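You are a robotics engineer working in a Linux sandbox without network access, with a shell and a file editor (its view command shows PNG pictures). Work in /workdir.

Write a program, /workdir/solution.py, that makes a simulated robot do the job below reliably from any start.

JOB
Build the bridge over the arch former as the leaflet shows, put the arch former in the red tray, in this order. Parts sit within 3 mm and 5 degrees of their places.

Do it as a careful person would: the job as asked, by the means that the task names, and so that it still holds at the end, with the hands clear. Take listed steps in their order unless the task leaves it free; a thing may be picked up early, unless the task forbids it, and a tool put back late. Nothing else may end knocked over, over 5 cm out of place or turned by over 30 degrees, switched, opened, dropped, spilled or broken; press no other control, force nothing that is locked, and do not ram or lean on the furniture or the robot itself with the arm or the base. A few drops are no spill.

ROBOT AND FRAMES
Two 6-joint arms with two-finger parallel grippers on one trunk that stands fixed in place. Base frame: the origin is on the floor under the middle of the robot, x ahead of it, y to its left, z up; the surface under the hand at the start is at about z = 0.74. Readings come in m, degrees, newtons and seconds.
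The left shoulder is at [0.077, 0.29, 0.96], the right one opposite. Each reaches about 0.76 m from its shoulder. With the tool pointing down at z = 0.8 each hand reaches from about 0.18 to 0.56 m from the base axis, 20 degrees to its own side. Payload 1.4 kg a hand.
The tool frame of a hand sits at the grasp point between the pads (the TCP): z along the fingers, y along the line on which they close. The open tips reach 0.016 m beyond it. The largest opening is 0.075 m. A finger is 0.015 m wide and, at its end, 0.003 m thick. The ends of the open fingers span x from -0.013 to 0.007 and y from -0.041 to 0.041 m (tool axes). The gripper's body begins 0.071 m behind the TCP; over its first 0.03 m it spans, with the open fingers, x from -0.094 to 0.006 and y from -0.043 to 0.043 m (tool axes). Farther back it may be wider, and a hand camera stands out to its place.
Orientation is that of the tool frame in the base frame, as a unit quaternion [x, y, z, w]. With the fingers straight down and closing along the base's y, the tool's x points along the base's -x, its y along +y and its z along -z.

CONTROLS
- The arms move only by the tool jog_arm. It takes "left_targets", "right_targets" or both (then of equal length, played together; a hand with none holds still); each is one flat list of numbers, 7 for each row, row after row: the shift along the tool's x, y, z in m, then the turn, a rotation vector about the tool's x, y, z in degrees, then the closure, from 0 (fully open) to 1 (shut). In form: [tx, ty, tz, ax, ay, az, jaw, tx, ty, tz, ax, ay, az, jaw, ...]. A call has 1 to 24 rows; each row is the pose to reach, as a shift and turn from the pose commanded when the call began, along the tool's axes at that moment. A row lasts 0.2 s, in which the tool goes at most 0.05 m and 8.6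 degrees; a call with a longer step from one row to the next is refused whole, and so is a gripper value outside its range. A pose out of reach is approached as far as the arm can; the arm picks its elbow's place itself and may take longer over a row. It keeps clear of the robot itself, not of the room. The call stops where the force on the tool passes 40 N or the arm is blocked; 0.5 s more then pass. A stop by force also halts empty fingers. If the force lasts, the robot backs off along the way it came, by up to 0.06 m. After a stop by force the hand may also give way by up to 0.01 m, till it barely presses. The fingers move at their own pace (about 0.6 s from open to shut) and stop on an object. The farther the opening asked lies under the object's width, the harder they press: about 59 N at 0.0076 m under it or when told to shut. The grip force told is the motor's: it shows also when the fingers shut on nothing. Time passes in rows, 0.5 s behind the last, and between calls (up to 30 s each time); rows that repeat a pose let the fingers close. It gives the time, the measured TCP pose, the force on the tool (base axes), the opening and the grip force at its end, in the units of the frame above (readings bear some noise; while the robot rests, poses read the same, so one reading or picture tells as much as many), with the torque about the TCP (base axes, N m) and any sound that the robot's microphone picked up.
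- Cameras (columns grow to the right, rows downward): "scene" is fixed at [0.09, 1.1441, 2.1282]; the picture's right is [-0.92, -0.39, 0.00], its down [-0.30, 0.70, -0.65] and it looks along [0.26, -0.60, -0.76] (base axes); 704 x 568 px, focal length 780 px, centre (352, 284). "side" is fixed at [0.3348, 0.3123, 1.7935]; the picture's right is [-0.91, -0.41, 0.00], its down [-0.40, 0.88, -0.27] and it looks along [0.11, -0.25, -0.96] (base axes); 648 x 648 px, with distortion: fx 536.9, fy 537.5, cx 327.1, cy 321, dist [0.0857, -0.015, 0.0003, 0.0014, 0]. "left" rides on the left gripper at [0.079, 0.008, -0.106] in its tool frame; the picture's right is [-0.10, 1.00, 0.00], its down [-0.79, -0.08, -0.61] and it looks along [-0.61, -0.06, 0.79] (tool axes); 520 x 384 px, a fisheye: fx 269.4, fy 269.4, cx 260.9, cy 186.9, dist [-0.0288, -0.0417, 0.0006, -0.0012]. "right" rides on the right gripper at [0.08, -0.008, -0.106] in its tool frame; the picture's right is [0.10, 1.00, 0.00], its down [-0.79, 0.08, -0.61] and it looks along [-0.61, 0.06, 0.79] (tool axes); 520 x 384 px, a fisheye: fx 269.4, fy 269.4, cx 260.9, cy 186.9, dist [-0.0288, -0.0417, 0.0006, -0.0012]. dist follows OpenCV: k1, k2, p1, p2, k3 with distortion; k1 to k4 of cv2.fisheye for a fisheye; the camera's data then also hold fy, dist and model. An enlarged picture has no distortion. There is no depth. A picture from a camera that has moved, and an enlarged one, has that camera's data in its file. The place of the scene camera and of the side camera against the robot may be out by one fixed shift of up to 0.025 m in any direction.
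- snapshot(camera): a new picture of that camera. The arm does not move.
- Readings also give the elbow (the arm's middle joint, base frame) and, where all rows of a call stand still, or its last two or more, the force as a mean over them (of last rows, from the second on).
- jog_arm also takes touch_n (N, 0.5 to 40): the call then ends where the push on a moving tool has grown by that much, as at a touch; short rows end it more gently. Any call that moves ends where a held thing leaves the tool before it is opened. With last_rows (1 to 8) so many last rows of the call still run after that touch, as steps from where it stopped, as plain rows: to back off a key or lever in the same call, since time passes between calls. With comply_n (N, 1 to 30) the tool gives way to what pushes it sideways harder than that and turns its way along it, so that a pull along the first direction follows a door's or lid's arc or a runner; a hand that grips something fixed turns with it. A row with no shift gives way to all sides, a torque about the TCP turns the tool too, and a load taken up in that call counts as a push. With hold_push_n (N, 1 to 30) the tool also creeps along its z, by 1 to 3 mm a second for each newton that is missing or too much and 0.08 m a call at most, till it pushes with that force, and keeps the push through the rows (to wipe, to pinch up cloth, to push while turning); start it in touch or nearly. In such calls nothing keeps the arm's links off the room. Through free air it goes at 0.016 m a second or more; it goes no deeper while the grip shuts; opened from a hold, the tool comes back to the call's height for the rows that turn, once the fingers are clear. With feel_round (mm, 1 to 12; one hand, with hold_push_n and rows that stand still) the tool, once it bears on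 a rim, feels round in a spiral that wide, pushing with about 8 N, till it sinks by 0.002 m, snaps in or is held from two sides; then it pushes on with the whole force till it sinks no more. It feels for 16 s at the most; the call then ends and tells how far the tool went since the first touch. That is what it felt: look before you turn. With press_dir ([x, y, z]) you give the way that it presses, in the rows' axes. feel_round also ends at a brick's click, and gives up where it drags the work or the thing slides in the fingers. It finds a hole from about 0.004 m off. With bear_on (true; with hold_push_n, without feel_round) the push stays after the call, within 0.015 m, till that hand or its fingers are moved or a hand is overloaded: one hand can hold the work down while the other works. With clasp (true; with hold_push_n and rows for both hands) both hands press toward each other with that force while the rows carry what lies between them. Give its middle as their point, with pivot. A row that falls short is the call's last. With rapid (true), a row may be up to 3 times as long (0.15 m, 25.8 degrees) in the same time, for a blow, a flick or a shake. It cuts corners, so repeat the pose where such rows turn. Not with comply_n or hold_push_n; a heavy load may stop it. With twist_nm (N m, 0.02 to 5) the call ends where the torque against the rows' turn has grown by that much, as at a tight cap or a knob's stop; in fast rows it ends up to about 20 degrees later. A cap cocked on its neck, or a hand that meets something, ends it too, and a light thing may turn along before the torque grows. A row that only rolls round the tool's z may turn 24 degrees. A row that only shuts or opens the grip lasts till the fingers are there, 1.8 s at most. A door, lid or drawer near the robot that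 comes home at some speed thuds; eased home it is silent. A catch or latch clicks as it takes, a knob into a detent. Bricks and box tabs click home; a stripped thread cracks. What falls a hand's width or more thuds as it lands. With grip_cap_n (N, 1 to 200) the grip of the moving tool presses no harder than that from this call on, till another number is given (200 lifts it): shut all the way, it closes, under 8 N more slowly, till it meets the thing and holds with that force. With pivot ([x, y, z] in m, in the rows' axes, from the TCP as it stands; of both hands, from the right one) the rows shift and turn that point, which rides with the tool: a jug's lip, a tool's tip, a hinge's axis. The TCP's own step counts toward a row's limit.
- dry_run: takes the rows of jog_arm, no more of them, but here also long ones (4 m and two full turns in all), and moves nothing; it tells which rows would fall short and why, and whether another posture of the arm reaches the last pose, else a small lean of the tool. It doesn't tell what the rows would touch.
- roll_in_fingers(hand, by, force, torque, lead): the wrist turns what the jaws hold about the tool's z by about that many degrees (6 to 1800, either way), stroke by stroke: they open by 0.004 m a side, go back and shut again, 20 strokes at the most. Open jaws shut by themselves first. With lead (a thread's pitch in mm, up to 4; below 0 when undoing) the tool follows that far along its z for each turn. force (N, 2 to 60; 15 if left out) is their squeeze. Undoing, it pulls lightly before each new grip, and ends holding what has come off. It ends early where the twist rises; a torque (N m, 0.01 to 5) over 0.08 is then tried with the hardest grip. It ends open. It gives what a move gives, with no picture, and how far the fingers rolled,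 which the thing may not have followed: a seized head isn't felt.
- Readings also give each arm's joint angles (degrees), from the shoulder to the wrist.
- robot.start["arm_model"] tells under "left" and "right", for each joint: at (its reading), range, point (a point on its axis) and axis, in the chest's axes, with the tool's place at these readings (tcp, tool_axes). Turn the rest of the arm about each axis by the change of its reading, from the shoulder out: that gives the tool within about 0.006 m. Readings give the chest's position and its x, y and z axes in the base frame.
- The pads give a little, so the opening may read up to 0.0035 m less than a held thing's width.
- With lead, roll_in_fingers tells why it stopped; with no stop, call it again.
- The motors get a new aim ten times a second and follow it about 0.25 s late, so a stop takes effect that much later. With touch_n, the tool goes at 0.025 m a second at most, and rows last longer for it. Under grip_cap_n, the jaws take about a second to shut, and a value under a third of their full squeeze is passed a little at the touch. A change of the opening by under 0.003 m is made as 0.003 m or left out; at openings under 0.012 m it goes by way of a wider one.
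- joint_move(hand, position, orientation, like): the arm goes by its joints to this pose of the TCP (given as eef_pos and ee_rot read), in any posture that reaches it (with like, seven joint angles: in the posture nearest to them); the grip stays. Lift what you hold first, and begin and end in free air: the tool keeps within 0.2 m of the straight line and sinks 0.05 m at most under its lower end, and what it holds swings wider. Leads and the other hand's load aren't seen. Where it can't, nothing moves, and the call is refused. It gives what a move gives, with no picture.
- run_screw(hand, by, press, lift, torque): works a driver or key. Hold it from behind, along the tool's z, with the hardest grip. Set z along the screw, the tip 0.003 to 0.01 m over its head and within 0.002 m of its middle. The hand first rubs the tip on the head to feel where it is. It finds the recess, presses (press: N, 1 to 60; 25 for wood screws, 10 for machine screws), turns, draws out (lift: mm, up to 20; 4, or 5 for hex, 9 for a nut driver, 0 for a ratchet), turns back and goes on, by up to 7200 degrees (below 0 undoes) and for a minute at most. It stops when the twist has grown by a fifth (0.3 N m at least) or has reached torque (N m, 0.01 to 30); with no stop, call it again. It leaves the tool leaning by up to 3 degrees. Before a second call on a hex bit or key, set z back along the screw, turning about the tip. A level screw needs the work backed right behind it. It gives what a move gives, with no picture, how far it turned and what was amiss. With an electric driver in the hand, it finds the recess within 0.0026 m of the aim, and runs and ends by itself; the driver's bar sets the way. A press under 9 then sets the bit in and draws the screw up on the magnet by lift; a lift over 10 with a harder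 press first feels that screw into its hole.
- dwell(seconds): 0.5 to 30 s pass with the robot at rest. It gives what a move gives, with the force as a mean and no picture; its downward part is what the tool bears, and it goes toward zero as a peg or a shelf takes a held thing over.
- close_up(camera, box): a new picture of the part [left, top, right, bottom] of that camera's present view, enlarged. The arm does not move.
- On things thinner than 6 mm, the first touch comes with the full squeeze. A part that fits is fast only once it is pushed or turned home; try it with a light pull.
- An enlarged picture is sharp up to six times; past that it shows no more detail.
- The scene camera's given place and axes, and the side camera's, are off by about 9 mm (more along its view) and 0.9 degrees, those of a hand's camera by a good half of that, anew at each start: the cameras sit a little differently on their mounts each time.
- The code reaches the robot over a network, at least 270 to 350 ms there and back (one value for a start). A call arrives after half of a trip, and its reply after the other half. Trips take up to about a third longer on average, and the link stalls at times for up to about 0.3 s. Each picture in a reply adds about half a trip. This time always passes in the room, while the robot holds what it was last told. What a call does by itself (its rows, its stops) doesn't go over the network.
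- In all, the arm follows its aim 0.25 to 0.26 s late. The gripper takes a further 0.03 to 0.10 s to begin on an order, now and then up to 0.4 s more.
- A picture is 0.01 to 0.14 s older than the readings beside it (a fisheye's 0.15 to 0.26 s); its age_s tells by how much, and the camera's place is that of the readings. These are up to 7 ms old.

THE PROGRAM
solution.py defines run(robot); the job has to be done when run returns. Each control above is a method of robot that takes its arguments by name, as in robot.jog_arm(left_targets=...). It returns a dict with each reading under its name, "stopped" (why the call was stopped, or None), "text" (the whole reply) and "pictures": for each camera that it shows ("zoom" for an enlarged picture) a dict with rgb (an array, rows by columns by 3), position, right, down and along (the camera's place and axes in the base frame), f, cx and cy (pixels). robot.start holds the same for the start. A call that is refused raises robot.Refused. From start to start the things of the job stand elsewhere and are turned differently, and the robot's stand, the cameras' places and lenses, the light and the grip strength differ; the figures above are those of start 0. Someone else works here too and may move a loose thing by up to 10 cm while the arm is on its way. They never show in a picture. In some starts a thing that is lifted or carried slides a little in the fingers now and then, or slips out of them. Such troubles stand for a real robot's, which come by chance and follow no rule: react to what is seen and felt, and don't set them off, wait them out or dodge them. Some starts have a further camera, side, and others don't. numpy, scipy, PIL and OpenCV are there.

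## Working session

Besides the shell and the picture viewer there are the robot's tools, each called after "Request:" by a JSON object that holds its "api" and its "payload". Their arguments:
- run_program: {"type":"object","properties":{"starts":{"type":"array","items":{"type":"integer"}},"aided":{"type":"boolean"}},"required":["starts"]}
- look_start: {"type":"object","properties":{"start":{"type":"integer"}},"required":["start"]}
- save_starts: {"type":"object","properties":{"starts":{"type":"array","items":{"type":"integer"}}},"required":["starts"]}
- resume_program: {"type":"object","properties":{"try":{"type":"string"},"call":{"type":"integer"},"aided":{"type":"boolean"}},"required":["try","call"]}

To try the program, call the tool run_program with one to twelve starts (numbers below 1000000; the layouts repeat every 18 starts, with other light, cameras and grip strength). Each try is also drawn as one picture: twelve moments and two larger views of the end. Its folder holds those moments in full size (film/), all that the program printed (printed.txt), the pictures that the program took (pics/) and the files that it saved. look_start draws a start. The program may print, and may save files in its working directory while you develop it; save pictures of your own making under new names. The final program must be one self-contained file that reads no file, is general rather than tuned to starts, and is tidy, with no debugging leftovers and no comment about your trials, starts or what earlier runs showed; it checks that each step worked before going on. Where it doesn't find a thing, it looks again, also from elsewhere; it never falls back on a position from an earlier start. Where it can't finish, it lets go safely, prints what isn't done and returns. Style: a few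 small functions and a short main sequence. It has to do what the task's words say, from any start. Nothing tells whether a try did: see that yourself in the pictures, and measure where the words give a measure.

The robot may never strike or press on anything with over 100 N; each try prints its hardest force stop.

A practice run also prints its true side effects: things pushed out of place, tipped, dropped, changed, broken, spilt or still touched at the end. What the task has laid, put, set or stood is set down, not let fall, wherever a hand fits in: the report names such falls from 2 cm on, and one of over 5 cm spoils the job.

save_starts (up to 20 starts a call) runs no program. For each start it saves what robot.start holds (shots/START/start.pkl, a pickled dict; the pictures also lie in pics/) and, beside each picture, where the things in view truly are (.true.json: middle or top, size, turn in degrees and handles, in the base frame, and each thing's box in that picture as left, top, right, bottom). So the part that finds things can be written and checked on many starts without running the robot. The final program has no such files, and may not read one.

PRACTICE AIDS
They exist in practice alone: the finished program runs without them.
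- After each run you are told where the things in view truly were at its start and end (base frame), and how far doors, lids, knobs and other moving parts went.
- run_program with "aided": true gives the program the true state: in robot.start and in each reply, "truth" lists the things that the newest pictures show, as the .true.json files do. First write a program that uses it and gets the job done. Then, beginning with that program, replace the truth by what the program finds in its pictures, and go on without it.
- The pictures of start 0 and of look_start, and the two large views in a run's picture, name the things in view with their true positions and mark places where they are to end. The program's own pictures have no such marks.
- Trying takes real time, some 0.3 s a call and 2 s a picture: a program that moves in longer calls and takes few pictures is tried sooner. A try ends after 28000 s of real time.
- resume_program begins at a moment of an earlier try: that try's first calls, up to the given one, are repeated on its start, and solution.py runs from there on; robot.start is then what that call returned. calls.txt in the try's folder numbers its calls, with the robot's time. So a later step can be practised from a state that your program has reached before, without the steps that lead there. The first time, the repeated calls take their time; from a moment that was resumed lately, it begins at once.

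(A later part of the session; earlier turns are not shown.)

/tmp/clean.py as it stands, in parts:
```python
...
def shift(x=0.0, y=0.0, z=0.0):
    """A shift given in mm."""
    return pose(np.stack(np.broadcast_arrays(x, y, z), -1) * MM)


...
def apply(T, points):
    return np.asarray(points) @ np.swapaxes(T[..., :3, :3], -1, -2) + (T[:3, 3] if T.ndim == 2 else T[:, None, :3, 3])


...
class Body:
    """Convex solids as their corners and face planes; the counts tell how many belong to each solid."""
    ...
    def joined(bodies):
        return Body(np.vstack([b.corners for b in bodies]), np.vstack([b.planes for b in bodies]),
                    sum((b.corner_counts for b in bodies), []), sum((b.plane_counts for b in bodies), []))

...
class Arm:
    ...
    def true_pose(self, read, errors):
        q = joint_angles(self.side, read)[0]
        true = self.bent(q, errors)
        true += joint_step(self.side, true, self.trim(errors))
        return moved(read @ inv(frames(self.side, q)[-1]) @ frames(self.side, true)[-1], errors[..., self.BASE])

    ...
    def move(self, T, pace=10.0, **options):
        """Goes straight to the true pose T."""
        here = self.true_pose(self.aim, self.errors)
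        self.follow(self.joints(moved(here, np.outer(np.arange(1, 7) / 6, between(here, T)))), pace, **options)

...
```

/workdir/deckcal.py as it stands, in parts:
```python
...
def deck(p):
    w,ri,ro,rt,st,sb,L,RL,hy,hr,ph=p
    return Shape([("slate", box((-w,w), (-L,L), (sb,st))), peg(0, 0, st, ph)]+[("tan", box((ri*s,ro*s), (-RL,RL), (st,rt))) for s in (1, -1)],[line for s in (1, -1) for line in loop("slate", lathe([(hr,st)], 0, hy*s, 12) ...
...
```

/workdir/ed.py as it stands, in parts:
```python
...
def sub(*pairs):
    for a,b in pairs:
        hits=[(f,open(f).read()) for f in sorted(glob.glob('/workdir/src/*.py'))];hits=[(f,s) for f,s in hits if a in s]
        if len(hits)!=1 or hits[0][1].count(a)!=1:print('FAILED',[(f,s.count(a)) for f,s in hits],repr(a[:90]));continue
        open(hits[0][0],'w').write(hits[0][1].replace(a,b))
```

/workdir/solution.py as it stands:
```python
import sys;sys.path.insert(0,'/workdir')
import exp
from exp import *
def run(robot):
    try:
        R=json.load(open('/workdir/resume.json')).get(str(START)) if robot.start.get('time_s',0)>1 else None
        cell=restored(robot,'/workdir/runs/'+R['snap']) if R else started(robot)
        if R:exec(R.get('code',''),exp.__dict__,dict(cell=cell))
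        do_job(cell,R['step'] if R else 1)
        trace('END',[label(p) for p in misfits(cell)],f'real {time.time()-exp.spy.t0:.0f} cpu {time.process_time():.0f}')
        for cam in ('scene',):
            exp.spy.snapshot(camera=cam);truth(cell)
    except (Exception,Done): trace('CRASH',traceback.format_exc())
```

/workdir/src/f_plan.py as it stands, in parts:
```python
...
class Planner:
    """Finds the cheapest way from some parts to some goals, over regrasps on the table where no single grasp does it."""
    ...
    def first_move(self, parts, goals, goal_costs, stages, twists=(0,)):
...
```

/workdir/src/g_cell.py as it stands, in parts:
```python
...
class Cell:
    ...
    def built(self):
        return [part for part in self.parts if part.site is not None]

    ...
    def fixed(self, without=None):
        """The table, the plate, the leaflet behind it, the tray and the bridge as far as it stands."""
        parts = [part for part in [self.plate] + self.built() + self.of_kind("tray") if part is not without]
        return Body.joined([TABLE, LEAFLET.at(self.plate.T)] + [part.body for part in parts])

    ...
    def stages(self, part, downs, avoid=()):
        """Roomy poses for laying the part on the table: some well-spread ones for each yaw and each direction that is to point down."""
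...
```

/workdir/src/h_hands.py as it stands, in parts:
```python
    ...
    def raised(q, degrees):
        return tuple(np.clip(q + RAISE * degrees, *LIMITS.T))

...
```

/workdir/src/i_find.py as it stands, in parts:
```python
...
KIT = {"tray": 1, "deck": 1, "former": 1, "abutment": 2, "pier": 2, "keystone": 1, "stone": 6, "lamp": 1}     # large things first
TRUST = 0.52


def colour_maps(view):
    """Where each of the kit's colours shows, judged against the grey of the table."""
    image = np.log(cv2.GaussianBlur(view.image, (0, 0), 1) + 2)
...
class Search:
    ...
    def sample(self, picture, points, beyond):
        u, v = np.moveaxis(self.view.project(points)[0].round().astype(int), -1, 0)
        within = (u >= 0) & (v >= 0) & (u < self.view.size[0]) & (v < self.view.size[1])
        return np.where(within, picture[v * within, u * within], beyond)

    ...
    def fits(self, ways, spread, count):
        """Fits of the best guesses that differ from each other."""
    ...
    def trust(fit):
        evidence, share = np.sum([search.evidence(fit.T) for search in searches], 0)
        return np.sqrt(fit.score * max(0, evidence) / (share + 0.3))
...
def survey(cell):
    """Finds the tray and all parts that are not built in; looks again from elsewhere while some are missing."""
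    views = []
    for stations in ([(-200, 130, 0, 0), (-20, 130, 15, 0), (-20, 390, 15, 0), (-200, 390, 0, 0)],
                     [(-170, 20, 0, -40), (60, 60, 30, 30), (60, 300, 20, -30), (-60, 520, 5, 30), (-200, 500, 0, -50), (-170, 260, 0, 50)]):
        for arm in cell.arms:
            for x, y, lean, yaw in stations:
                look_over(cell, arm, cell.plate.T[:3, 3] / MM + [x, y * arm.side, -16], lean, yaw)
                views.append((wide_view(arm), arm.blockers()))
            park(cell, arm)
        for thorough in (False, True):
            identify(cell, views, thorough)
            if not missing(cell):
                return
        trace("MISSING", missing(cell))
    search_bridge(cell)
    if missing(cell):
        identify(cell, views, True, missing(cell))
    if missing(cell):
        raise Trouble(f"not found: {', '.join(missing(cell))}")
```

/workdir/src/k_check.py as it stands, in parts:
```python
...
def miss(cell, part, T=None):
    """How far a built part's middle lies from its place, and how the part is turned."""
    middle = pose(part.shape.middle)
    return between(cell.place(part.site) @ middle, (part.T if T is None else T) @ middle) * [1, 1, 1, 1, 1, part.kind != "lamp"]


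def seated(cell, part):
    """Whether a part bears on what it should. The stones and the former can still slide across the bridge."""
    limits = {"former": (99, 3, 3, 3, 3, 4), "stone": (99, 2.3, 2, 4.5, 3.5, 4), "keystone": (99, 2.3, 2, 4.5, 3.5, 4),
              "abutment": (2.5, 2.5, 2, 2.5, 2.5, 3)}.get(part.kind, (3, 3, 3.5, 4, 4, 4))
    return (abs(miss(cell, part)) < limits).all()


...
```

```bash
cd /workdir && cat src/j_job.py src/k_check.py
```

```text
# ---------------------------------------------------------------- the bridge, in the leaflet's order

Site = collections.namedtuple("Site", "rank kind T")
SITES = [Site(rank, *entry) for rank, entry in enumerate([
    ("former", np.eye(4)),
    *(("abutment", shift(0, 99.5 * s, -6) @ turn(Z, 90 - 90 * s)) for s in (1, -1)),
    *(("stone", shift(z=-12.6) @ turn(X, angle * s) @ shift(z=73.2)) for angle in (54, 36, 18) for s in (1, -1)),
    ("keystone", shift(z=60.6)),
    *(("pier", shift(0, 117.4 * s, 33.4)) for s in (1, -1)),
    ("deck", shift(z=88.8)),
    ("lamp", shift(z=97.5))])]
ARCH = SITES[:-4]
TILTS = {"abutment": range(3, 24, 2), "stone": range(0, 27, 2), "keystone": range(0, 27, 2), "deck": range(0, 23, 2)}


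def goals_for(kind, T):
    """Poses for letting go of a part whose place is T, and their costs.

    Far from the robot the hand cannot close along x, so a part goes in near edge first; a stone at the crown can also be
    held by its upper edges and slide the last few mm.
    """
    tilts = np.array(TILTS.get(kind, [0]))
    goals, costs = tipped(T, tilts), tilts * {"abutment": tilts / 6, "deck": 2.0}.get(kind, 1.0)
    if "stone" in kind and T[2, 2] > 0.9:
        drops = np.arange(8, 15, 2)
        goals, costs = np.concatenate([goals, T @ shift(z=drops)]), np.r_[costs, drops]
    return (goals[:, None] @ symmetries(kind)).reshape(-1, 4, 4), np.repeat(costs, len(symmetries(kind)))


def plan(cell, parts, goals, costs, patience=2):
    """The next move on the way to the goals; it takes another part aside where that one is in the way."""
    planner = Planner(cell.arms, cell.fixed(without=parts[0]), cell.loose())
    for rests, twist in ((1, 0), (1, 30), (4, 42)):
        twists = range(-twist, twist + 1, 6) if parts[0].site is None else [0]
        move = planner.first_move(parts, goals, costs, cell.stages(parts[0], RESTS[parts[0].kind][:rests]), twists)
        if move:
            break
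    else:
        raise Trouble(f"no grasp takes the {parts[0].kind} there")
    if not move.in_the_way:
        return move
    if not patience:
        raise Trouble(f"the {move.in_the_way[0].kind} is in the way")
    return plan_aside(cell, move.in_the_way[0], move.hands + [move.part.shape.body.at(move.goal)], patience - 1)


def rests_for(part):
    return RESTS[part.kind][:1 if part.T[2, 2] > 0.9 else None]


def plan_aside(cell, part, avoid=(), patience=2):
    stages = cell.stages(part, rests_for(part), [*avoid, part.body])
    if not len(stages):
        raise Trouble(f"there is no room to lay the {part.kind} aside")
    move = plan(cell, [part], stages, apart(stages, part.T)[0] / 100, patience)
    move.last = False
    return move


def walled_in(cell, part):
    """Whether the bridge will bar the way to the part by the time that it is needed."""
    if part.kind == "former" or part.middle[0] < cell.plate.middle[0] or part.middle[2] > PLATE_Z + 25 * MM:
        return False
    if abs(part.middle[1] - cell.plate.middle[1]) > 0.3:
        return False
    needed = max(site.rank for site in SITES if site.kind == part.kind)
    bridge = [SHAPES[site.kind].body.at(cell.place(site)) for site in SITES[:needed]]
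    stages = cell.stages(part, rests_for(part))
    return not Planner(cell.arms, Body.joined([cell.fixed()] + bridge), []).first_move([part], stages, np.zeros(len(stages)), stages[:0])


# ---------------------------------------------------------------- checking the bridge and setting it right

SEATED = (2, 1, 0.7, 0.7, 0.7, 1)                 # how far a part that went in well may be from its place


def surroundings(cell, site):
    return apply(cell.place(site), np.vstack([box((-45, 45), (-55, 55), (-20, 20)) * MM, SHAPES[site.kind].body.corners]))


def sight_bridge(cell, arm, view, without=()):
    """The step from where the bridge is mapped to where this arm sees it from here."""
    others = [part.body for part in cell.parts if part.site is None or part in without]
    fit = best_fit(cell.bridge(without), cell.plate.T, view, (2, 0.5), arm.blockers() + others)
    note("bridge", cell.plate, fit)
    if fit.score < (0.35 if apart(fit.T, cell.plate.T)[0] < 7 else 0.5):
        raise Trouble("the bridge does not show where it stood")
    if fit.count > 150 and fit.score > 0.5:
        arm.learn_landmark(cell.plate.T, fit)
    before, view.T = view.T, arm.tool @ arm.mount
    return view.T @ inv(before) @ fit.T @ inv(cell.plate.T)


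def check_standing(cell, arm, view, seen):
    """Makes sure that the built parts in the picture are still there."""
    for part in cell.built():
        blockers = arm.blockers() + [body.at(seen) for body in cell.bodies(without=part)]
        fit = Fit(part.shape, seen @ part.T, view, SEATED, blockers)
        if fit.count > 70 and fit.score < 0.3:
            note("gone", part, fit)
            raise Trouble(f"the {part.kind} has left its place")


def miss(cell, part, T=None):
    """How far a built part's middle lies from its place, and how the part is turned."""
    middle = pose(part.shape.middle)
    return between(cell.place(part.site) @ middle, (part.T if T is None else T) @ middle) * [1, 1, 1, 1, 1, part.kind != "lamp"]


def seated(cell, part):
    """Whether a part bears on what it should. The stones and the former can still slide across the bridge."""
    limits = {"former": (99, 3, 3, 3, 3, 4), "stone": (99, 2.3, 2, 4.5, 3.5, 4), "keystone": (99, 2.3, 2, 4.5, 3.5, 4),
              "abutment": (2.5, 2.5, 2, 2.5, 2.5, 3)}.get(part.kind, (3, 3, 3.5, 4, 4, 4))
    return (abs(miss(cell, part)) < limits).all()


def misfits(cell):
    return [part for part in cell.built() if not seated(cell, part) or "stone" in part.kind and not -1.3 < miss(cell, part)[0] < 1.9]


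def measure(cell, arm, parts, doubted=None):
    """How far built parts show from their places; None for one that should show there and does not."""
    view = arm.look(np.vstack([surroundings(cell, part.site) for part in parts]))
    above = [other for other in cell.built() if other.site not in ARCH and parts[0].site in ARCH]
    seen, misses = sight_bridge(cell, arm, view, without=[doubted] + above), {}
    for part in parts:
        blockers = arm.blockers() + [body.at(seen) for body in cell.bodies(without=part)]
        guess = seen @ (part.T if seated(cell, part) else cell.place(part.site))
        wedged = [tipped(guess, 5)] if "stone" in part.kind else []
        fit_in = functools.partial(best_fit, part.shape, guess, spread=SEATED, blockers=blockers, widenings=(1, 3, 8), others=wedged)
        fit = fit_in(view)
        if 5 < fit.count < 60:
            fit = fit_in(arm.look(apply(guess, part.shape.body.corners)))
        note("built", part, fit)
        if fit.count >= 40 or part is doubted:
            misses[part] = miss(cell, part, inv(seen) @ fit.T) if fit.count >= 40 and fit.score >= 0.45 else None
            trace("SITS", label(part), misses[part], round(fit.score, 2), fit.count)
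    truth(cell)
    return misses


def record(cell, part, off):
    """Puts a measured part on the map. One that is seated keeps only the offsets that it is free to have."""
    place, middle = cell.place(part.site), pose(part.shape.middle)
    part.T = moved(place @ middle, off) @ inv(middle)
    if seated(cell, part):
        part.T = moved(place, off * ((1, 1, 0, 0, 0, 1) if part.kind == "former" else ("stone" in part.kind, 0, 0, 0, 0, 0)))


def look_closer(cell, part):
    """Measures a built part from three sides, as one picture hardly tells its distance; forgets it where it does not show."""
    arm, weights, misses = cell.arms[0 if part.middle[1] > 0 else 1], [], []
    for lean, yaw, roll in ((5, 0, 0), (45, 0, 0), (15, 50, 25)):
        look_over(cell, arm, part.middle / MM, lean, yaw, roll, distance=220)
        if (off := measure(cell, arm, [part], part)[part]) is not None:
            sight = np.r_[unit(part.middle - (arm.tool @ arm.mount)[:3, 3]), 0, 0, 0]
            weights.append(np.eye(6) - 0.98 * np.outer(sight, sight))
            misses.append(off)
    if misses:
        trace("FUSED", label(part), np.linalg.solve(sum(weights), sum(map(np.dot, weights, misses))), len(misses))
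        record(cell, part, np.linalg.solve(sum(weights), sum(map(np.dot, weights, misses))))
    else:
        trace("LOST", label(part))
        cell.parts.remove(part)


def search_bridge(cell):
    """Looks for missing parts at the next places of the bridge."""
    for site in empty_sites(cell, SITES)[:2]:
        if site.kind in missing(cell):
            part = Part(site.kind, cell.place(site))
            part.site = site
            cell.parts.append(part)
            look_closer(cell, part)


def review(cell, arm, parts, doubted=None):
    """Measures built parts from where the hand is, and looks closer at those that seem amiss."""
    for part, off in measure(cell, arm, parts, doubted).items():
        if off is not None:
            record(cell, part, off)
        if off is None or part in misfits(cell):
            look_closer(cell, part)


def check_work(cell, arm, part):
    """Measures a part that the hand has just left, and the stones beside it."""
    near = [other for other in cell.built() if "stone" in other.kind and 0 < np.linalg.norm(other.middle - part.middle) < 40 * MM]
    review(cell, arm, [part] + near, part)


def inspect(cell):
    """Measures all that is built, the arch and what stands above it, each half with the arm on its side."""
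    for arm, sites in itertools.product(cell.arms, (ARCH, SITES[len(ARCH):])):
        if parts := [part for part in cell.built() if part.site in sites and part.site.T[1, 3] * arm.side >= 0]:
            look_over(cell, arm, apply(cell.plate.T, np.array([0, 55 * arm.side, 60]) * MM) / MM, 15, 15, distance=250)
            review(cell, arm, parts)


def push(cell, part, point, direction):
    """Pushes a stone to its place at a point of it (mm); tells whether a hand could get at it.

    The shut fingertips do it, but from behind the far one of the open fingers, which reaches farther.
    """
    opening = OPEN if direction[0] < -0.5 else 0
    place, tips = cell.place(part.site), Body.joined(fingers(opening))
    stone, run_up = part.shape.body.at(place), 5 - miss(cell, part)[:3] @ direction

    def setback(T):
        """How far the tool at T has to stay back for the fingers just to touch the stone in its place."""
        return next((d for d in np.arange(0, 14, 0.25) if tips.at(moved(T, -d * direction)).gap(stone) > 0), 99)

    leans, rolls, yaws = (np.mgrid[0:41:5, -60:61:15, -90:91:180] if opening else np.mgrid[0:91:10, 0:1, -90:91:30]).reshape(3, -1)
    tools = pose(apply(place, np.array(point) * MM)) @ turn(Y, -leans) @ turn(X, rolls) @ turn(Z, yaws) @ DOWN
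    tools = tools @ shift(0, np.sign(yaws) * opening / 2, -16)
    setbacks = np.array([setback(T) for T in tools])
    tools = moved(tools, -np.outer(setbacks, direction))
    costs = np.where(setbacks < 14, setbacks / 3 + abs(yaws) / 90, np.inf)
    costs = [np.where(arm.room(moved(tools, -run_up * direction)) > 0, costs, np.inf) for arm in cell.arms]
    choice = cell.easiest(cell.arms, tools, costs, opening, part, least=1, bulk=6)
    if not choice:
        return False
    arm, end = choice[0], tools[choice[1]]
    trace("PUSH", label(part), miss(cell, part), direction, arm.name, leans[choice[1]], rolls[choice[1]], yaws[choice[1]], setbacks[choice[1]])
    ready, arm.opening = moved(end, -run_up * direction), opening
    travel(cell, arm, ready @ shift(z=-35))
    arm.move(sight_bridge(cell, arm, arm.look(surroundings(cell, part.site))) @ ready, pace=5)
    seen = sight_bridge(cell, arm, arm.look(surroundings(cell, part.site)), without=[part])
    arm.settle(seen @ end, abs(direction))
    arm.move(seen @ ready, pace=4)
    arm.move(seen @ ready @ shift(z=-35), pace=6)
    arm.grip(OPEN)
    check_work(cell, arm, part)
    return True


def set_right(cell, part):
    """Tries the gentlest remedy for a part that is out of place; the last is to take it up anew. Tells whether there was one."""
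    off = miss(cell, part)
    distance, angle = np.linalg.norm(off.reshape(2, 3), axis=1)
    if "stone" in part.kind and seated(cell, part):
        if push(cell, part, *(((-22, 0, 11), X) if off[0] < 0 else ((22, 0, 18), -X))):
            return True
    elif "stone" in part.kind and distance < 7 and angle < 12 and part.touch_ups < 3:
        if push(cell, part, (0, 0, 25.8), -cell.place(part.site)[:3, 2]):
            return True
    bears = any(other.body.gap(part.body) < 3 for other in cell.built() if other.site.rank > part.site.rank)
    if bears or cell.of_kind("former")[0] not in cell.built() or seated(cell, part) and distance < 2.8:
        return False
    trace("REPICK", label(part))
    site, part.site = part.site, None
    try:
        plan(cell, [part], *goals_for(part.kind, cell.place(site)))
    except Trouble:
        part.site = site
    return part.site is None


def touch_up(cell):
    """Sets right, the worst first, what is out of place on the bridge."""
    while wrong := [part for part in misfits(cell) if part.touch_ups < 4]:
        keep(cell)
        part = max(wrong, key=lambda part: np.linalg.norm(miss(cell, part)[:3]))
        part.touch_ups += 1
        if not set_right(cell, part):
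            part.touch_ups = 4
```

```bash
cd /workdir && cat src/l_build.py src/m_main.py; cat build.py
```

```text
# ---------------------------------------------------------------- building

SEARCH = [(0, 0, 0), (0, 0, 0), (2, 0, 0), (-2, 0, 0), (0, 2, 0), (0, -2, 0), (0, 0, 0.9), (0, 0, -0.9)]     # x, y, yaw


def way_in(site, goal):
    """The poses by which a part goes the last bit: the first is just clear of what it meets, the last is where it is let go."""
    kind, outward, tilt = site.kind, np.sign(site.T[1, 3]), np.degrees(np.arcsin(abs(goal[2, 0])))
    if kind == "abutment":       # the near inner corner dips into the pocket and slides up against its walls; then the rest follows
        corner = apply(goal, np.array([-22 * outward, -32.7, 0]) * MM)
        steep = pivoted(goal, corner, Y, min(0, tilt - 5))
        dipped = pivoted(steep, corner, X, 3.5 * outward)
        return [shift(x, y * outward, z) @ T for x, y, z, T in ((2.2, 2.2, 10, dipped), (2.2, 2.2, 1.5, dipped), (-3, -3, 1.5, dipped),
                                                                (-3, -2, 0.5, steep), (-1.5, -0.5, -1, goal))]
    if "stone" in kind:          # a tipped stone kicks back as it falls flat, and the former will drag the crown a little
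        slope = np.degrees(np.arccos(site.T[2, 2]))
        x, y = 0.8 - slope / 80 + min(tilt / (9 if slope > 27 else 6), 3), outward * (36 - slope) / 30
        return [shift(x, 0, 6 if outward else 8) @ goal, shift(x, y, 1) @ goal]
    if kind == "former":         # it must not come down on the stop strip
        return [shift(-1.5, 0, 8) @ goal, shift(-1, 0, 0) @ goal]
    return [shift(z=14 if kind == "lamp" else 12) @ goal, shift(z=-2) @ goal]


def sight_load(cell, move, site, known=None):
    """Measures the held part in the fingers, and sights the bridge unless the deck hides it."""
    arm, part = move.arm, move.part
    check_grip(move)
    view = arm.look(np.vstack([part.body.corners, surroundings(cell, site)]), 20)
    seen = known if known is not None and part.kind == "deck" else sight_bridge(cell, arm, view)
    check_hold(cell, move, view, carried=known is None)
    if known is None:
        check_standing(cell, arm, view, seen)
    return seen


def choose_goal(cell, move, site):
    """The pose for letting go that suits best how the part sits in the fingers."""
    arm, (goals, costs) = move.arm, goals_for(site.kind, cell.place(site))
    room = np.array([arm.room(np.array(way_in(site, goal)) @ inv(arm.held)).min() for goal in goals])
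    costs = np.where(apart(goals, move.goal)[1] < 30, costs + 10 * np.clip(1 - room, 0, None), np.inf)
    choice = cell.easiest([arm], goals @ inv(arm.held), costs, [move.width, move.opening], move.part, least=0.4)
    if not choice:
        raise Trouble(f"the {site.kind} sits too far askew in the fingers")
    trace("  goal", between(cell.place(site), goals[choice[1]]), room[choice[1]])
    return goals[choice[1]]


def insert(cell, move, site, goal, seen):
    """Brings the held part home; where it stays proud, it is tried again a little to the side.

    If it stays equally proud on all sides, the height is more likely misjudged, so each try allows a little more.
    """
    arm, part, way = move.arm, move.part, way_in(site, goal)
    for count, (x, y, yaw) in enumerate(SEARCH):
        arm.move(seen @ way[0] @ inv(arm.held), pace=6)
        seen = sight_load(cell, move, site, seen)
        trace("hover miss", between(seen @ way[0], part.T))
        first, *rest = [moved(seen @ T, [x, y, 0, 0, 0, yaw]) @ inv(arm.held) for T in way]
        arm.settle(first)
        for T in rest:
            arm.move(T, pace=2.5, touching=True)
            trace("  lag", between(arm.aim, arm.read))
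        seen = sight_load(cell, move, site, seen)
        proud = (part.body.corners - part.shape.body.at(seen @ goal).corners)[:, 2].max() / MM
        trace("end miss", between(seen @ way[-1], part.T), round(proud, 1))
        astray = np.linalg.norm(between(seen @ way[-1], part.T)[:2])
        if astray < 6 and ("stone" in part.kind or proud < 3.5 + count / 4):
            break
        arm.move(shift(z=6) @ arm.tool, pace=4)
    else:
        raise Trouble(f"the {part.kind} does not go in")
    axes = np.array([part.kind in ("stone", "keystone", "former"), part.kind == "former", 0])
    off = between(part.T, seen @ way[-1])[:3] * axes
    if np.linalg.norm(off) > 0.5:
        arm.aim = arm.read
        arm.settle(moved(arm.tool, off), axes)


def build_in(cell, move, site):
    """Sets the held part in its place on the bridge and looks whether it sits there."""
    arm, part = move.arm, move.part
    beside = shift(-70, 0, 30) if part.kind == "deck" else shift(z=35)
    travel(cell, arm, beside @ move.goal @ inv(arm.held))
    seen = sight_load(cell, move, site)
    try:
        insert(cell, move, site, choose_goal(cell, move, site), seen)
        let_go(arm, move.opening)
    finally:
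        if not arm.part:         # set down, or slipped out above its place
            part.site, part.T = site, cell.place(site)
    check_work(cell, arm, part)


def carry_out(cell, move, site=None):
    """Takes the move's part up, and builds it in at the site or lays it down."""
    trace("MOVE", describe(move))
    move.arm.failed.append(move.tool)
    if reach_round(cell, move):
        take_hold(move)
        move.arm.move(shift(z=30) @ move.arm.tool, pace=6)
        check_grip(move)
        if move.last and site is not None:
            build_in(cell, move, site)
        else:
            lay_down(cell, move)
    move.arm.failed.pop()


def turn_former(cell, former):
    """Turns the former by a push at the farther end of its arch: far back, with its handle away, no grasp gets at it."""
    shoulder = frames(np.copysign(1, former.middle[1]), AHEAD)[0][:3, 3]
    point = max(apply(former.T, box([20], (-52, 52), [24]) * MM), key=lambda end: np.linalg.norm(end - shoulder))
    leans, yaws = np.mgrid[45:81:5, -90:91:30].reshape(2, -1)
    tools = pose(point) @ turn(Y, -leans) @ turn(Z, yaws) @ DOWN @ shift(z=-16)
    ready, end = (moved(tools, distance * former.T[:3, 0]) for distance in (15, -45))
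    if choice := cell.easiest(cell.arms, ready, [arm.effort(end) for arm in cell.arms], 0, former):
        arm, index = choice
        trace("TURN", arm.name, leans[index], yaws[index])
        arm.opening = 0
        travel(cell, arm, shift(z=35) @ ready[index])
        for T in (ready[index], end[index], ready[index]):
            arm.move(T, pace=4, touching=True)


def fill(cell, site):
    """Does the next move towards having a part at the site."""
    kind = site.kind
    place = SHAPES[kind].body.at(cell.place(site))
    there = sorted((part for part in cell.loose() if part.body.gap(place) < 0), key=lambda part: -part.middle[2])
    aside = [part for part in there[:1] if part.kind != kind] or [part for part in cell.loose() if walled_in(cell, part)]
    if aside:
        return carry_out(cell, plan_aside(cell, aside[0]))
    parts = there[:1] or [part for part in cell.loose() if part.kind == kind]
    try:
        move = plan(cell, parts, *goals_for(kind, cell.place(site)))
    except Trouble:
        if kind == "former" and parts[0].T[0, 0] < -0.7:
            turn_former(cell, parts[0])
        raise
    carry_out(cell, move, site)


def empty_sites(cell, sites):
    return [site for site in sites if site not in [part.site for part in cell.parts]]


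def build(cell, sites):
    """Fills the sites in their order, and looks over the whole at the end."""
    inspected = False
    for _ in range(50):
        touch_up(cell)
        if missing(cell):
            survey(cell)
        keep(cell)
        if empty := empty_sites(cell, sites):
            fill(cell, empty[0])
        elif inspected:
            return
        else:
            inspect(cell)
            inspected = True
    raise Trouble("the building makes no headway")


# ---------------------------------------------------------------- taking the former away

DRAWN = 68.0                     # mm that the former is slid out from under the arch


def slide_former(cell, move, y):
    """Pulls the held former out in short steps. It brushes the stones unless it keeps the y at which it was seen at rest."""
    arm, former = move.arm, move.part
    lead = 2.2 * np.tanh((former.middle[1] / MM - 300 * arm.side) / 150)     # under the pull the arm yields towards its shoulder
    for count in range(25):
        view = arm.look(surroundings(cell, former.site))
        seen = sight_bridge(cell, arm, view, without=[former])
        check_hold(cell, move, view)
        off = between(seen @ cell.place(former.site), former.T)
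        trace("DRAW", off, between(arm.aim, arm.read)[:3])
        truth(cell)
        if off[0] < 8 - DRAWN:
            return
        length = min(2 + count, 4) if off[0] > -42 else DRAWN + off[0]
        arm.move(shift(-length, 0.5 * (y - off[1]) + lead * (count == 0)) @ arm.true_pose(arm.aim, arm.errors), pace=4, touching=True)
    raise Trouble("the former does not come out")


def draw_out(cell):
    """Slides the former out by its handle, with a grip so light that it stays flat on the plate."""
    former = cell.of_kind("former")[0]
    keep(cell)
    if former.site is None:
        return
    planner = Planner(cell.arms, cell.fixed(without=former), cell.loose())
    move = planner.first_move([former], cell.place(former.site) @ shift([-DRAWN]), np.zeros(1), np.zeros((0, 4, 4)))
    if not move or not reach_round(cell, move):
        raise Trouble("the fingers do not get round the former's handle")
    trace("MOVE", describe(move), move.grasp[:3, 3] / MM)
    arm, former.touch_ups = move.arm, former.touch_ups + 1
    seen = sight_bridge(cell, arm, arm.look(surroundings(cell, former.site)), without=[former])
    find_again(cell, arm, former)
    rest = between(seen @ cell.place(former.site), former.T)
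    trace("REST", rest)
    arm.settle(move.tool, Y)
    take_hold(move, force=2 + 3 * former.touch_ups)
    try:
        slide_former(cell, move, rest[1])
    finally:
        let_go(arm, move.opening)
    former.site = None
    find_again(cell, arm, former)


def check_bridge(cell):
    """Makes sure that the bridge stands without the former."""
    inspect(cell)
    for part in cell.built():
        part.touch_ups = 0
    touch_up(cell)


def in_tray(cell):
    former, tray = cell.of_kind("former")[0], cell.of_kind("tray")[0]
    corners = apply(inv(tray.T), former.body.corners) / MM
    return (abs(corners[:, :2]) < [94, 79]).all() and corners[:, 2].min() < 10


def put_away(cell):
    """Lays the former in the tray, and looks from above whether it lies there."""
    former, tray = cell.of_kind("former")[0], cell.of_kind("tray")[0]
    inside = turn(Z, np.arange(0, 360, 10)) @ shift(16, 0, 4)
    spare = (np.array([91, 76]) - abs(apply(inside, former.shape.body.corners)[..., :2]).max(1) / MM).min(1)
    for _ in range(8):
        keep(cell)
        if not in_tray(cell):
            carry_out(cell, plan(cell, [former], tray.T @ inside[spare > 4], 0.4 * np.clip(10 - spare[spare > 4], 0, None)))
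            continue
        arm = cell.arms[0 if tray.middle[1] > 0 else 1]
        look_over(cell, arm, tray.middle / MM, 15, distance=280)
        for part in (tray, former):
            find_again(cell, arm, part)
        if in_tray(cell):
            return
    raise Trouble("the former does not get into the tray")


# ---------------------------------------------------------------- the job

def free_hands(cell):
    """Lifts both hands, lays down what they hold and opens them."""
    for arm in cell.arms:
        with contextlib.suppress(Trouble):
            arm.move(backed(arm.tool, 30), pace=6)
        if arm.part and arm.width > 2:
            put_aside(cell, arm)
        arm.part = None
        arm.grip(OPEN)


def get_bearings(cell):
    for arm in cell.arms:
        calibrate(cell, arm)
    survey(cell)


def persevere(cell, step):
    """Does a step; after trouble it frees the hands, finds everything anew and goes on."""
    for attempt in range(8):
        try:
            if attempt:
                free_hands(cell)
            if attempt and step is not get_bearings:
                inspect(cell)
                survey(cell)
            return step(cell)
        except (Trouble, cell.robot.Refused) as trouble:
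            trace("TROUBLE", trouble)
            last = trouble
    raise Trouble(last)


STEPS = {
    "finding the parts": get_bearings,
    "building the arch": functools.partial(build, sites=ARCH),
    "setting piers, deck and lamp": functools.partial(build, sites=SITES),
    "drawing the former out": draw_out,
    "checking the bridge": check_bridge,
    "putting the former in the tray": put_away,
}


def do_job(cell, first=0):
    for done, step in list(enumerate(STEPS.values()))[first:]:
        try:
            trace("STEP", done)
            persevere(cell, step)
        except Trouble as trouble:
            print(f"Not done: {', '.join(list(STEPS)[done:])}. The trouble: {trouble}.")
            break
    else:
        astray = [part for part in cell.built() if not seated(cell, part) or abs(miss(cell, part)[0]) > 3]
        wrong = [part.kind for part in astray + empty_sites(cell, SITES[1:])]
        print(f"Not in place: {', '.join(wrong)}." if wrong else "The bridge stands and the former lies in the tray.")
    with contextlib.suppress(Trouble, cell.robot.Refused):
        free_hands(cell)
        for arm in cell.arms:
            park(cell, arm)
# joins src/*.py into one clean file: python3 build.py OUT
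import ast,glob,sys
DEV={'trace','note','keep','truth'}
HEAD=open('/workdir/src/head.txt').read()
text=''.join(open(f).read() for f in sorted(glob.glob('/workdir/src/[a-z]_*.py')))
def dev(n):
    if isinstance(n,ast.Expr):return isinstance(n.value,ast.Call) and getattr(n.value.func,'id','') in DEV
    return isinstance(n,ast.If) and not n.orelse and all(map(dev,n.body))
drop=set()
for n in ast.walk(ast.parse(text)):
    if dev(n):drop|=set(range(n.lineno,n.end_lineno+1))
text=''.join(l for i,l in enumerate(text.splitlines(True),1) if i not in drop)
for old,new in(('def do_job(cell, first=0):\n','def run(robot):\n    cell = Cell(robot)\n'),('list(enumerate(STEPS.values()))[first:]','enumerate(STEPS.values())')):
    assert text.count(old)==1,old;text=text.replace(old,new)
text=HEAD+text
tree=ast.parse(text);ns={};exec(compile(text,'solution','exec'),ns)
import builtins,symtable
def free(t):
    for s in t.get_symbols():
        if s.is_global() and s.is_referenced() and s.get_name() not in ns and not hasattr(builtins,s.get_name()):print('UNDEFINED',t.get_name(),s.get_name())
        if t.get_type()=='function' and s.is_local() and not s.is_referenced() and not s.get_name().startswith(('_','.')) and not any(c.lookup(s.get_name()).is_free() for c in allkids(t) if s.get_name() in c.get_identifiers()):print('unused',t.get_name(),s.get_name())
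    for c in t.get_children():free(c)
def allkids(t):
    for c in t.get_children():yield c;yield from allkids(c)
free(symtable.symtable(text,'solution','exec'))
import re
for n in ast.walk(tree):
    if isinstance(n,(ast.FunctionDef,ast.ClassDef)) and not n.name.startswith('__') and n.name!='run' and len(re.findall(r'\b'+n.name+r'\b',text))<2:print('never used',n.name)
open(sys.argv[1],'w').write(text);print(len(text.splitlines()),'lines; longest',max(map(len,text.splitlines())))
```

```bash
cd /workdir && echo '{}' > resume.json && python3 build.py solution.py && cp solution.py old/solution_039.py && grep -nE 'trace|note\(|keep\(|truth|open\(|pickle|print' solution.py; awk 'length>130' solution.py | wc -l; cat mock.py | head -60
```

```text
UNDEFINED top s
UNDEFINED top line
UNDEFINED top side
UNDEFINED top y
UNDEFINED top z
UNDEFINED top x
UNDEFINED top rank
UNDEFINED top entry
unused prism outline
unused lathe x
unused lathe y
unused lathe angles
unused fingers widths
unused best_fit shape
unused best_fit guess
unused best_fit view
unused best_fit spread
unused best_fit blockers
unused best_fit axes
unused follow marks
unused leanings cone
unused crowding part
unused of_kind kind
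unused bodies without
unused fixed without
unused bridge without
unused go start
unused go end
unused go raised
unused rim marks
unused genexpr same
unused missing cell
unused inspect sites
unused push setback
unused insert x
unused insert y
unused insert yaw
unused empty_sites cell
1800 lines; longest 141
821:def footprint(body, origin, size):
864:        taken = footprint(Body.joined(self.bodies(without=part) + list(avoid)), (x[0, 0], y[0, 0]), x.shape)
869:            least = cv2.erode(room, footprint(part.shape.body.at(T), (-38 * CELL, -38 * CELL), (77, 77)), borderValue=0)
1791:            print(f"Not done: {', '.join(list(STEPS)[done:])}. The trouble: {trouble}.")
1796:        print(f"Not in place: {', '.join(wrong)}." if wrong else "The bridge stands and the former lies in the tray.")
17
# offline smoke test: perfect arms, fits return their guess (plus injected errors)
import exp,sys
from exp import *
L=int(sys.argv[1]);exp.START=L;inject=sys.argv[2:] 
st=pickle.load(open(f'shots/{L}/start.pkl','rb'))
class Robot:
    class Refused(Exception):pass
    def __init__(s):
        s.start=st;s.T={n:pose(st[n+'_eef_pos'],Rotation.from_quat(st[n+'_ee_rot']).as_matrix()) for n in('left','right')};s.w={'left':75,'right':75}
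        s.m={n:inv(s.T[n])@picture_pose(st['pictures'][n]) for n in s.T};s.hold=0;s.rows=0;s.pics=0
    def reply(s,pic=None,key=None):
        r={'stopped':None,'text':'','pictures':{},'time_s':s.rows*.2}
        for n,T in s.T.items():r.update({n+'_eef_pos':T[:3,3],n+'_ee_rot':Rotation.from_matrix(T[:3,:3]).as_quat(),n+'_grip_width':s.w[n]/1000})
        if pic:
            C=s.T[pic]@s.m[pic];s.pics+=1;r['pictures'][key]=dict(rgb=np.zeros((520,520,3)),f=600,cx=260,cy=260,position=C[:3,3],right=C[:3,0],down=C[:3,1],along=C[:3,2])
        return r
    def dwell(s,**k):return s.reply()
    def snapshot(s,camera):return s.reply(camera,camera)
    def close_up(s,camera,box):return s.reply(camera,'zoom')
    def jog_arm(s,**k):
        for n in s.T:
            if n+'_targets' in k:
                R=np.reshape(k[n+'_targets'],(-1,7));assert len(R)<=24 and np.isfinite(R).all();s.rows+=len(R)
                P=moved(np.eye(4),R[:,:6]/[MM,MM,MM,1,1,1]);d,a=apart(np.concatenate([[np.eye(4)],P[:-1]]),P);assert d.max()<50 and a.max()<8.6,(d,a)
                s.T[n]=s.T[n]@P[-1];s.w[n]=75*(1-R[-1,6])
                if R[-1,6]==1:s.w[n]=s.hold
        return s.reply()
robot=Robot();exp.spy=Spy.__new__(Spy);exp.spy.__dict__.update(r=robot,Refused=robot.Refused,start=st,n=0,t=0,rec=None,truth=None,t0=time.time(),last=None)
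class F:
    def __init__(s,shape,guess,view,spread,blockers=(),axes=None):
        s.T=s.guess=guess;s.score=.8;s.count=100;s.view=view;s.information=np.eye(6);s.shape=shape
        if np.allclose(np.resize(spread,6),SEATED) and shape in(SHAPES['stone'],SHAPES['keystone']) and inject and np.random.rand()<.3:
            s.T=moved(guess,[[2.5,0,0,0,0,0],[-2.5,0,0,0,0,0],[0,0,3,0,4,0],[0,8,3,0,0,20]][np.random.randint(int(inject[0]))])
        if np.allclose(np.resize(spread,2),(1.5,1.5)) and len(inject)>1 and np.random.rand()<.05:raise Trouble('injected')
np.random.seed(1);exp.Fit=F;exp.note=lambda *a:None;exp.survey=lambda c:None
co=exp.take_hold
def take_hold(move,**k):robot.hold=move.width;return co(move,**k)
exp.take_hold=take_hold
pr=exp.push
def push(*a):robot.hold=0;r=pr(*a);r or print('NO PUSH',label(a[1]),a[3]);return r
exp.push=push
tr=exp.trace;exp.trace=lambda *a:tr(*a) if a[0] in('MOVE','TROUBLE','PUSH','STEP','REPICK','LAG','  goal') else None
e,P,parts=pickle.load(open(f'/workdir/cells/{L}.pkl','rb'))
c=Cell(exp.spy);c.plate=Part('plate',P);c.parts=[Part(k,T) for k,T in parts]
for a,x in zip(c.arms,e):a.errors=x
do_job(c,1);print('calls',exp.spy.n,'pics',robot.pics,'rows',robot.rows,'cpu',time.process_time(),in_tray(c))
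import resource;print('rss',resource.getrusage(resource.RUSAGE_SELF).ru_maxrss//1024)
```

```bash
cd /workdir && awk 'length>125 {print FILENAME":"FNR": ("length") "$0}' src/[a-z]_*.py src/head.txt | grep -v 'trace(' ; cat ed.py
```

```text
src/c_vision.py:50: (126)     profile = cv2.remap(view.image, grid.reshape(len(pixels), -1, 2), None, cv2.INTER_LINEAR, borderMode=cv2.BORDER_REPLICATE)
src/c_vision.py:63: (131)     """Where a shape's edges lie best on those of a picture, from a guess that is good to `spread` (mm, degrees) along the axes."""
src/c_vision.py:123: (127)     tries = [(rank, guess, factor) for rank, factor in enumerate(widenings)] + [(1.2, other, widenings[1]) for other in others]
src/d_arm.py:28: (140)     pitch, roll, spin = np.arctan2(M[..., 0, 2], M[..., 2, 2]), np.arcsin(-M[..., 1, 2].clip(-1, 1)), np.arctan2(M[..., 1, 0], M[..., 1, 1])
src/d_arm.py:49: (128)     centres = np.concatenate([(at[..., 1:3, :] + at[..., 2:4, :]) / 2, at[..., 4:5, :], 0.6 * at[..., 4:5, :] + 0.4 * tool], -2)
src/d_arm.py:69: (128)     # The errors: shift of the base (mm), joint offsets (degrees), joint sag (degrees per N m), step of the camera on its mount.
src/d_arm.py:178: (130)         ahead = apply(T, np.array([[120, 0, -140], [-20, 0, -60]]) * MM)[..., 0] / MM - self.errors[0] - self.trim(self.errors)[0]
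src/d_arm.py:207: (132)         Rows count from the commanded pose, which the robot does not tell: `aim` tracks it, and in free air the readings correct it.
src/f_plan.py:23: (128)     "stone": [(X, 44, [(0, 0, 11), (0, 0, 15)], 0), (Z, 26, [(0, 0, 13), (8, 0, 13)], 2), (Y, 31, [(0, 0, 18), (0, 0, 22)], 4)],
src/f_plan.py:150: (127)         costs = np.vstack([self.reach_costs(kind, poses[:len(starts)], 46), self.reach_costs(kind, poses[len(starts):], 23.6)])
src/g_cell.py:48: (136)         """Roomy poses for laying the part on the table: some well-spread ones for each yaw and each direction that is to point down."""
src/h_hands.py:12: (129)     """Takes the hand to T by the joints, as high as it needs to keep clear of all things; a load stays low, lest it fall far."""
src/h_hands.py:23: (126)         gaps = [arm.body(tool, arm.width, load).gap(obstacles) for tool in arm.true_pose(frames(arm.side, q)[-1], arm.errors)]
src/h_hands.py:30: (132)     ways = [[tuple(start), raised(start, a), raised(end, b), tuple(end)] for a, b in itertools.product((0, 3, 7, 13, 24), repeat=2)]
src/h_hands.py:60: (128)     """Updates a lying part's pose from a close look, which also shows whether it lies on another face or leans on something."""
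src/h_hands.py:83: (135)     The deck is seen from its end, where a roll or a long slide hardly shows; the pads keep it square. The lamp is as dark as the deck.
src/h_hands.py:88: (128)     fit = best_fit(part.shape, guess, view, spread, arm.blockers() + cell.bodies(without=part), axes=guess[:3, :3], others=slid)
src/i_find.py:5: (130) KIT = {"tray": 1, "deck": 1, "former": 1, "abutment": 2, "pier": 2, "keystone": 1, "stone": 6, "lamp": 1}     # large things first
src/i_find.py:60: (129)         """Poses of the thing, lying as `rest` somewhere in the area (mm), that suit the colours and edges, with their merits."""
src/i_find.py:71: (132)             merits = colour[good] + np.exp(-(self.sample(self.to_edge, places[good] + apply(T, rim), 99) / blur[good]) ** 2).mean(1)
src/i_find.py:85: (127)         """How well the colour fills the silhouette at T and ends with it, times the share of it that shows; and that share."""
src/i_find.py:87: (138)         own, others = ([apply(T, corners) for colour, corners in self.shape.solids if (colour == self.colour) == same] for same in (1, 0))
src/i_find.py:97: (126)     """Fits from each picture, the most trusted first; trust needs clear edges there and the right colours in all pictures."""
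src/i_find.py:101: (132)     return sorted(((trust(fit), fit) for search in searches for fit in search.fits(ways, spread, count)), key=lambda find: -find[0])
src/i_find.py:158: (128)     """Where and how to search for a kind of part: on the table, on the plate or leaning; the former often lies half on both."""
src/i_find.py:192: (141)                      [(-170, 20, 0, -40), (60, 60, 30, 30), (60, 300, 20, -30), (-60, 520, 5, 30), (-200, 500, 0, -50), (-170, 260, 0, 50)]):
src/j_job.py:71: (137)     return not Planner(cell.arms, Body.joined([cell.fixed()] + bridge), []).first_move([part], stages, np.zeros(len(stages)), stages[:0])
src/k_check.py:38: (128)     return between(cell.place(part.site) @ middle, (part.T if T is None else T) @ middle) * [1, 1, 1, 1, 1, part.kind != "lamp"]
src/k_check.py:49: (133)     return [part for part in cell.built() if not seated(cell, part) or "stone" in part.kind and not -1.3 < miss(cell, part)[0] < 1.9]
src/k_check.py:61: (133)         fit_in = functools.partial(best_fit, part.shape, guess, spread=SEATED, blockers=blockers, widenings=(1, 3, 8), others=wedged)
src/k_check.py:82: (126)     """Measures a built part from three sides, as one picture hardly tells its distance; forgets it where it does not show."""
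src/k_check.py:119: (130)     near = [other for other in cell.built() if "stone" in other.kind and 0 < np.linalg.norm(other.middle - part.middle) < 40 * MM]
src/k_check.py:144: (131)     leans, rolls, yaws = (np.mgrid[0:41:5, -60:61:15, -90:91:180] if opening else np.mgrid[0:91:10, 0:1, -90:91:30]).reshape(3, -1)
src/k_check.py:169: (129)     """Tries the gentlest remedy for a part that is out of place; the last is to take it up anew. Tells whether there was one."""
src/l_build.py:9: (128)     """The poses by which a part goes the last bit: the first is just clear of what it meets, the last is where it is let go."""
src/l_build.py:11: (132)     if kind == "abutment":       # the near inner corner dips into the pocket and slides up against its walls; then the rest follows
src/l_build.py:15: (135)         return [shift(x, y * outward, z) @ T for x, y, z, T in ((2.2, 2.2, 10, dipped), (2.2, 2.2, 1.5, dipped), (-3, -3, 1.5, dipped),
src/l_build.py:175: (129)     lead = 2.2 * np.tanh((former.middle[1] / MM - 300 * arm.side) / 150)     # under the pull the arm yields towards its shoulder
src/l_build.py:186: (134)         arm.move(shift(-length, 0.5 * (y - off[1]) + lead * (count == 0)) @ arm.true_pose(arm.aim, arm.errors), pace=4, touching=True)
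import glob
def sub(*pairs):
    for a,b in pairs:
        hits=[(f,open(f).read()) for f in sorted(glob.glob('/workdir/src/*.py'))];hits=[(f,s) for f,s in hits if a in s]
        if len(hits)!=1 or hits[0][1].count(a)!=1:print('FAILED',[(f,s.count(a)) for f,s in hits],repr(a[:90]));continue
        open(hits[0][0],'w').write(hits[0][1].replace(a,b))
```

```bash
cd /workdir && cp -r src old/src_ctx11 && cat > /tmp/e.py <<'EOF'
from ed import sub
sub(
('''"""Where a shape's edges lie best on those of a picture, from a guess that is good to `spread` (mm, degrees) along the axes."""''',
 '''"""Where a shape's edges lie best on a picture's, from a guess that is good to `spread` (mm, degrees) along the axes."""'''),
('''    pitch, roll, spin = np.arctan2(M[..., 0, 2], M[..., 2, 2]), np.arcsin(-M[..., 1, 2].clip(-1, 1)), np.arctan2(M[..., 1, 0], M[..., 1, 1])
''','''    pitch, spin = np.arctan2(M[..., 0, 2], M[..., 2, 2]), np.arctan2(M[..., 1, 0], M[..., 1, 1])
    roll = np.arcsin(-M[..., 1, 2].clip(-1, 1))
'''),
('''Rows count from the commanded pose, which the robot does not tell: `aim` tracks it, and in free air the readings correct it.''',
 '''Rows count from the commanded pose, which the robot does not tell: `aim` tracks it; in free air the readings correct it.'''),
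('''"""Roomy poses for laying the part on the table: some well-spread ones for each yaw and each direction that is to point down."""''',
 '''"""Roomy poses for laying the part on the table: some well-spread ones for each yaw and each of the ways to lie."""'''),
('''    ways = [[tuple(start), raised(start, a), raised(end, b), tuple(end)] for a, b in itertools.product((0, 3, 7, 13, 24), repeat=2)]
''','''    ways = [[tuple(start), raised(start, a), raised(end, b), tuple(end)]
            for a, b in itertools.product((0, 3, 7, 13, 24), repeat=2)]
'''),
('''    The deck is seen from its end, where a roll or a long slide hardly shows; the pads keep it square. The lamp is as dark as the deck.
''','''    The deck is seen from its end, where a roll or a long slide hardly shows; the pads keep it square.
    The lamp is as dark as the deck behind it, so its edges show faintly.
'''),
('''            merits = colour[good] + np.exp(-(self.sample(self.to_edge, places[good] + apply(T, rim), 99) / blur[good]) ** 2).mean(1)
''','''            off_edge = self.sample(self.to_edge, places[good] + apply(T, rim), 99)
            merits = colour[good] + np.exp(-(off_edge / blur[good]) ** 2).mean(1)
'''),
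('''        own, others = ([apply(T, corners) for colour, corners in self.shape.solids if (colour == self.colour) == same] for same in (1, 0))
''','''        own = [apply(T, corners) for colour, corners in self.shape.solids if colour == self.colour]
        others = [apply(T, corners) for colour, corners in self.shape.solids if colour != self.colour]
'''),
('''    return sorted(((trust(fit), fit) for search in searches for fit in search.fits(ways, spread, count)), key=lambda find: -find[0])
''','''    found = [(trust(fit), fit) for search in searches for fit in search.fits(ways, spread, count)]
    return sorted(found, key=lambda find: -find[0])
'''),
('''    for stations in ([(-200, 130, 0, 0), (-20, 130, 15, 0), (-20, 390, 15, 0), (-200, 390, 0, 0)],
                     [(-170, 20, 0, -40), (60, 60, 30, 30), (60, 300, 20, -30), (-60, 520, 5, 30), (-200, 500, 0, -50), (-170, 260, 0, 50)]):
''','''    for stations in STATIONS:
'''),
('''TRUST = 0.52
''','''TRUST = 0.52
# Two rounds of spots to look at: x and y from the plate in mm, then the hand's lean and yaw.
STATIONS = ([(-200, 130, 0, 0), (-20, 130, 15, 0), (-20, 390, 15, 0), (-200, 390, 0, 0)],
            [(-170, 20, 0, -40), (60, 60, 30, 30), (60, 300, 20, -30), (-60, 520, 5, 30), (-200, 500, 0, -50), (-170, 260, 0, 50)])
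'''),
('''    return not Planner(cell.arms, Body.joined([cell.fixed()] + bridge), []).first_move([part], stages, np.zeros(len(stages)), stages[:0])
''','''    planner = Planner(cell.arms, Body.joined([cell.fixed()] + bridge), [])
    return not planner.first_move([part], stages, np.zeros(len(stages)), stages[:0])
'''),
('''    return [part for part in cell.built() if not seated(cell, part) or "stone" in part.kind and not -1.3 < miss(cell, part)[0] < 1.9]
''','''    return [part for part in cell.built()
            if not seated(cell, part) or "stone" in part.kind and not -1.3 < miss(cell, part)[0] < 1.9]
'''),
('''        fit_in = functools.partial(best_fit, part.shape, guess, spread=SEATED, blockers=blockers, widenings=(1, 3, 8), others=wedged)
''','''        fit_in = functools.partial(best_fit, part.shape, guess, spread=SEATED, blockers=blockers,
                                   widenings=(1, 3, 8), others=wedged)
'''),
('''    leans, rolls, yaws = (np.mgrid[0:41:5, -60:61:15, -90:91:180] if opening else np.mgrid[0:91:10, 0:1, -90:91:30]).reshape(3, -1)
''','''    angles = np.mgrid[0:41:5, -60:61:15, -90:91:180] if opening else np.mgrid[0:91:10, 0:1, -90:91:30]
    leans, rolls, yaws = angles.reshape(3, -1)
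'''),
('''# the near inner corner dips into the pocket and slides up against its walls; then the rest follows''','''# the near inner corner dips into the pocket and slides up to its walls; the rest follows'''),
('''        return [shift(x, y * outward, z) @ T for x, y, z, T in ((2.2, 2.2, 10, dipped), (2.2, 2.2, 1.5, dipped), (-3, -3, 1.5, dipped),
                                                                (-3, -2, 0.5, steep), (-1.5, -0.5, -1, goal))]
''','''        way = (2.2, 2.2, 10, dipped), (2.2, 2.2, 1.5, dipped), (-3, -3, 1.5, dipped), (-3, -2, 0.5, steep), (-1.5, -0.5, -1, goal)
        return [shift(x, y * outward, z) @ T for x, y, z, T in way]
'''),
('''        arm.move(shift(-length, 0.5 * (y - off[1]) + lead * (count == 0)) @ arm.true_pose(arm.aim, arm.errors), pace=4, touching=True)
''','''        step = shift(-length, 0.5 * (y - off[1]) + lead * (count == 0))
        arm.move(step @ arm.true_pose(arm.aim, arm.errors), pace=4, touching=True)
'''),
)
EOF
PYTHONPATH=. python3 /tmp/e.py && python3 build.py solution.py | grep -v '^unused\|UNDEFINED top' ; export OMP_NUM_THREADS=1 OPENBLAS_NUM_THREADS=1; timeout 500 python3 mock.py 2 2>&1 | tail -4; cp solution.py old/solution_039.py
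```

```text
1813 lines; longest 131
[352] MOVE right former w22 twist 0 from [ 451.69 -168.79] to [ 532.43 -520.6   743.5 ] last=True tilt 0 lean d24 real 42 cpu 42 sim 496
The bridge stands and the former lies in the tray.
calls 373 pics 127 rows 2632 cpu 43.642345791 True
rss 152
```

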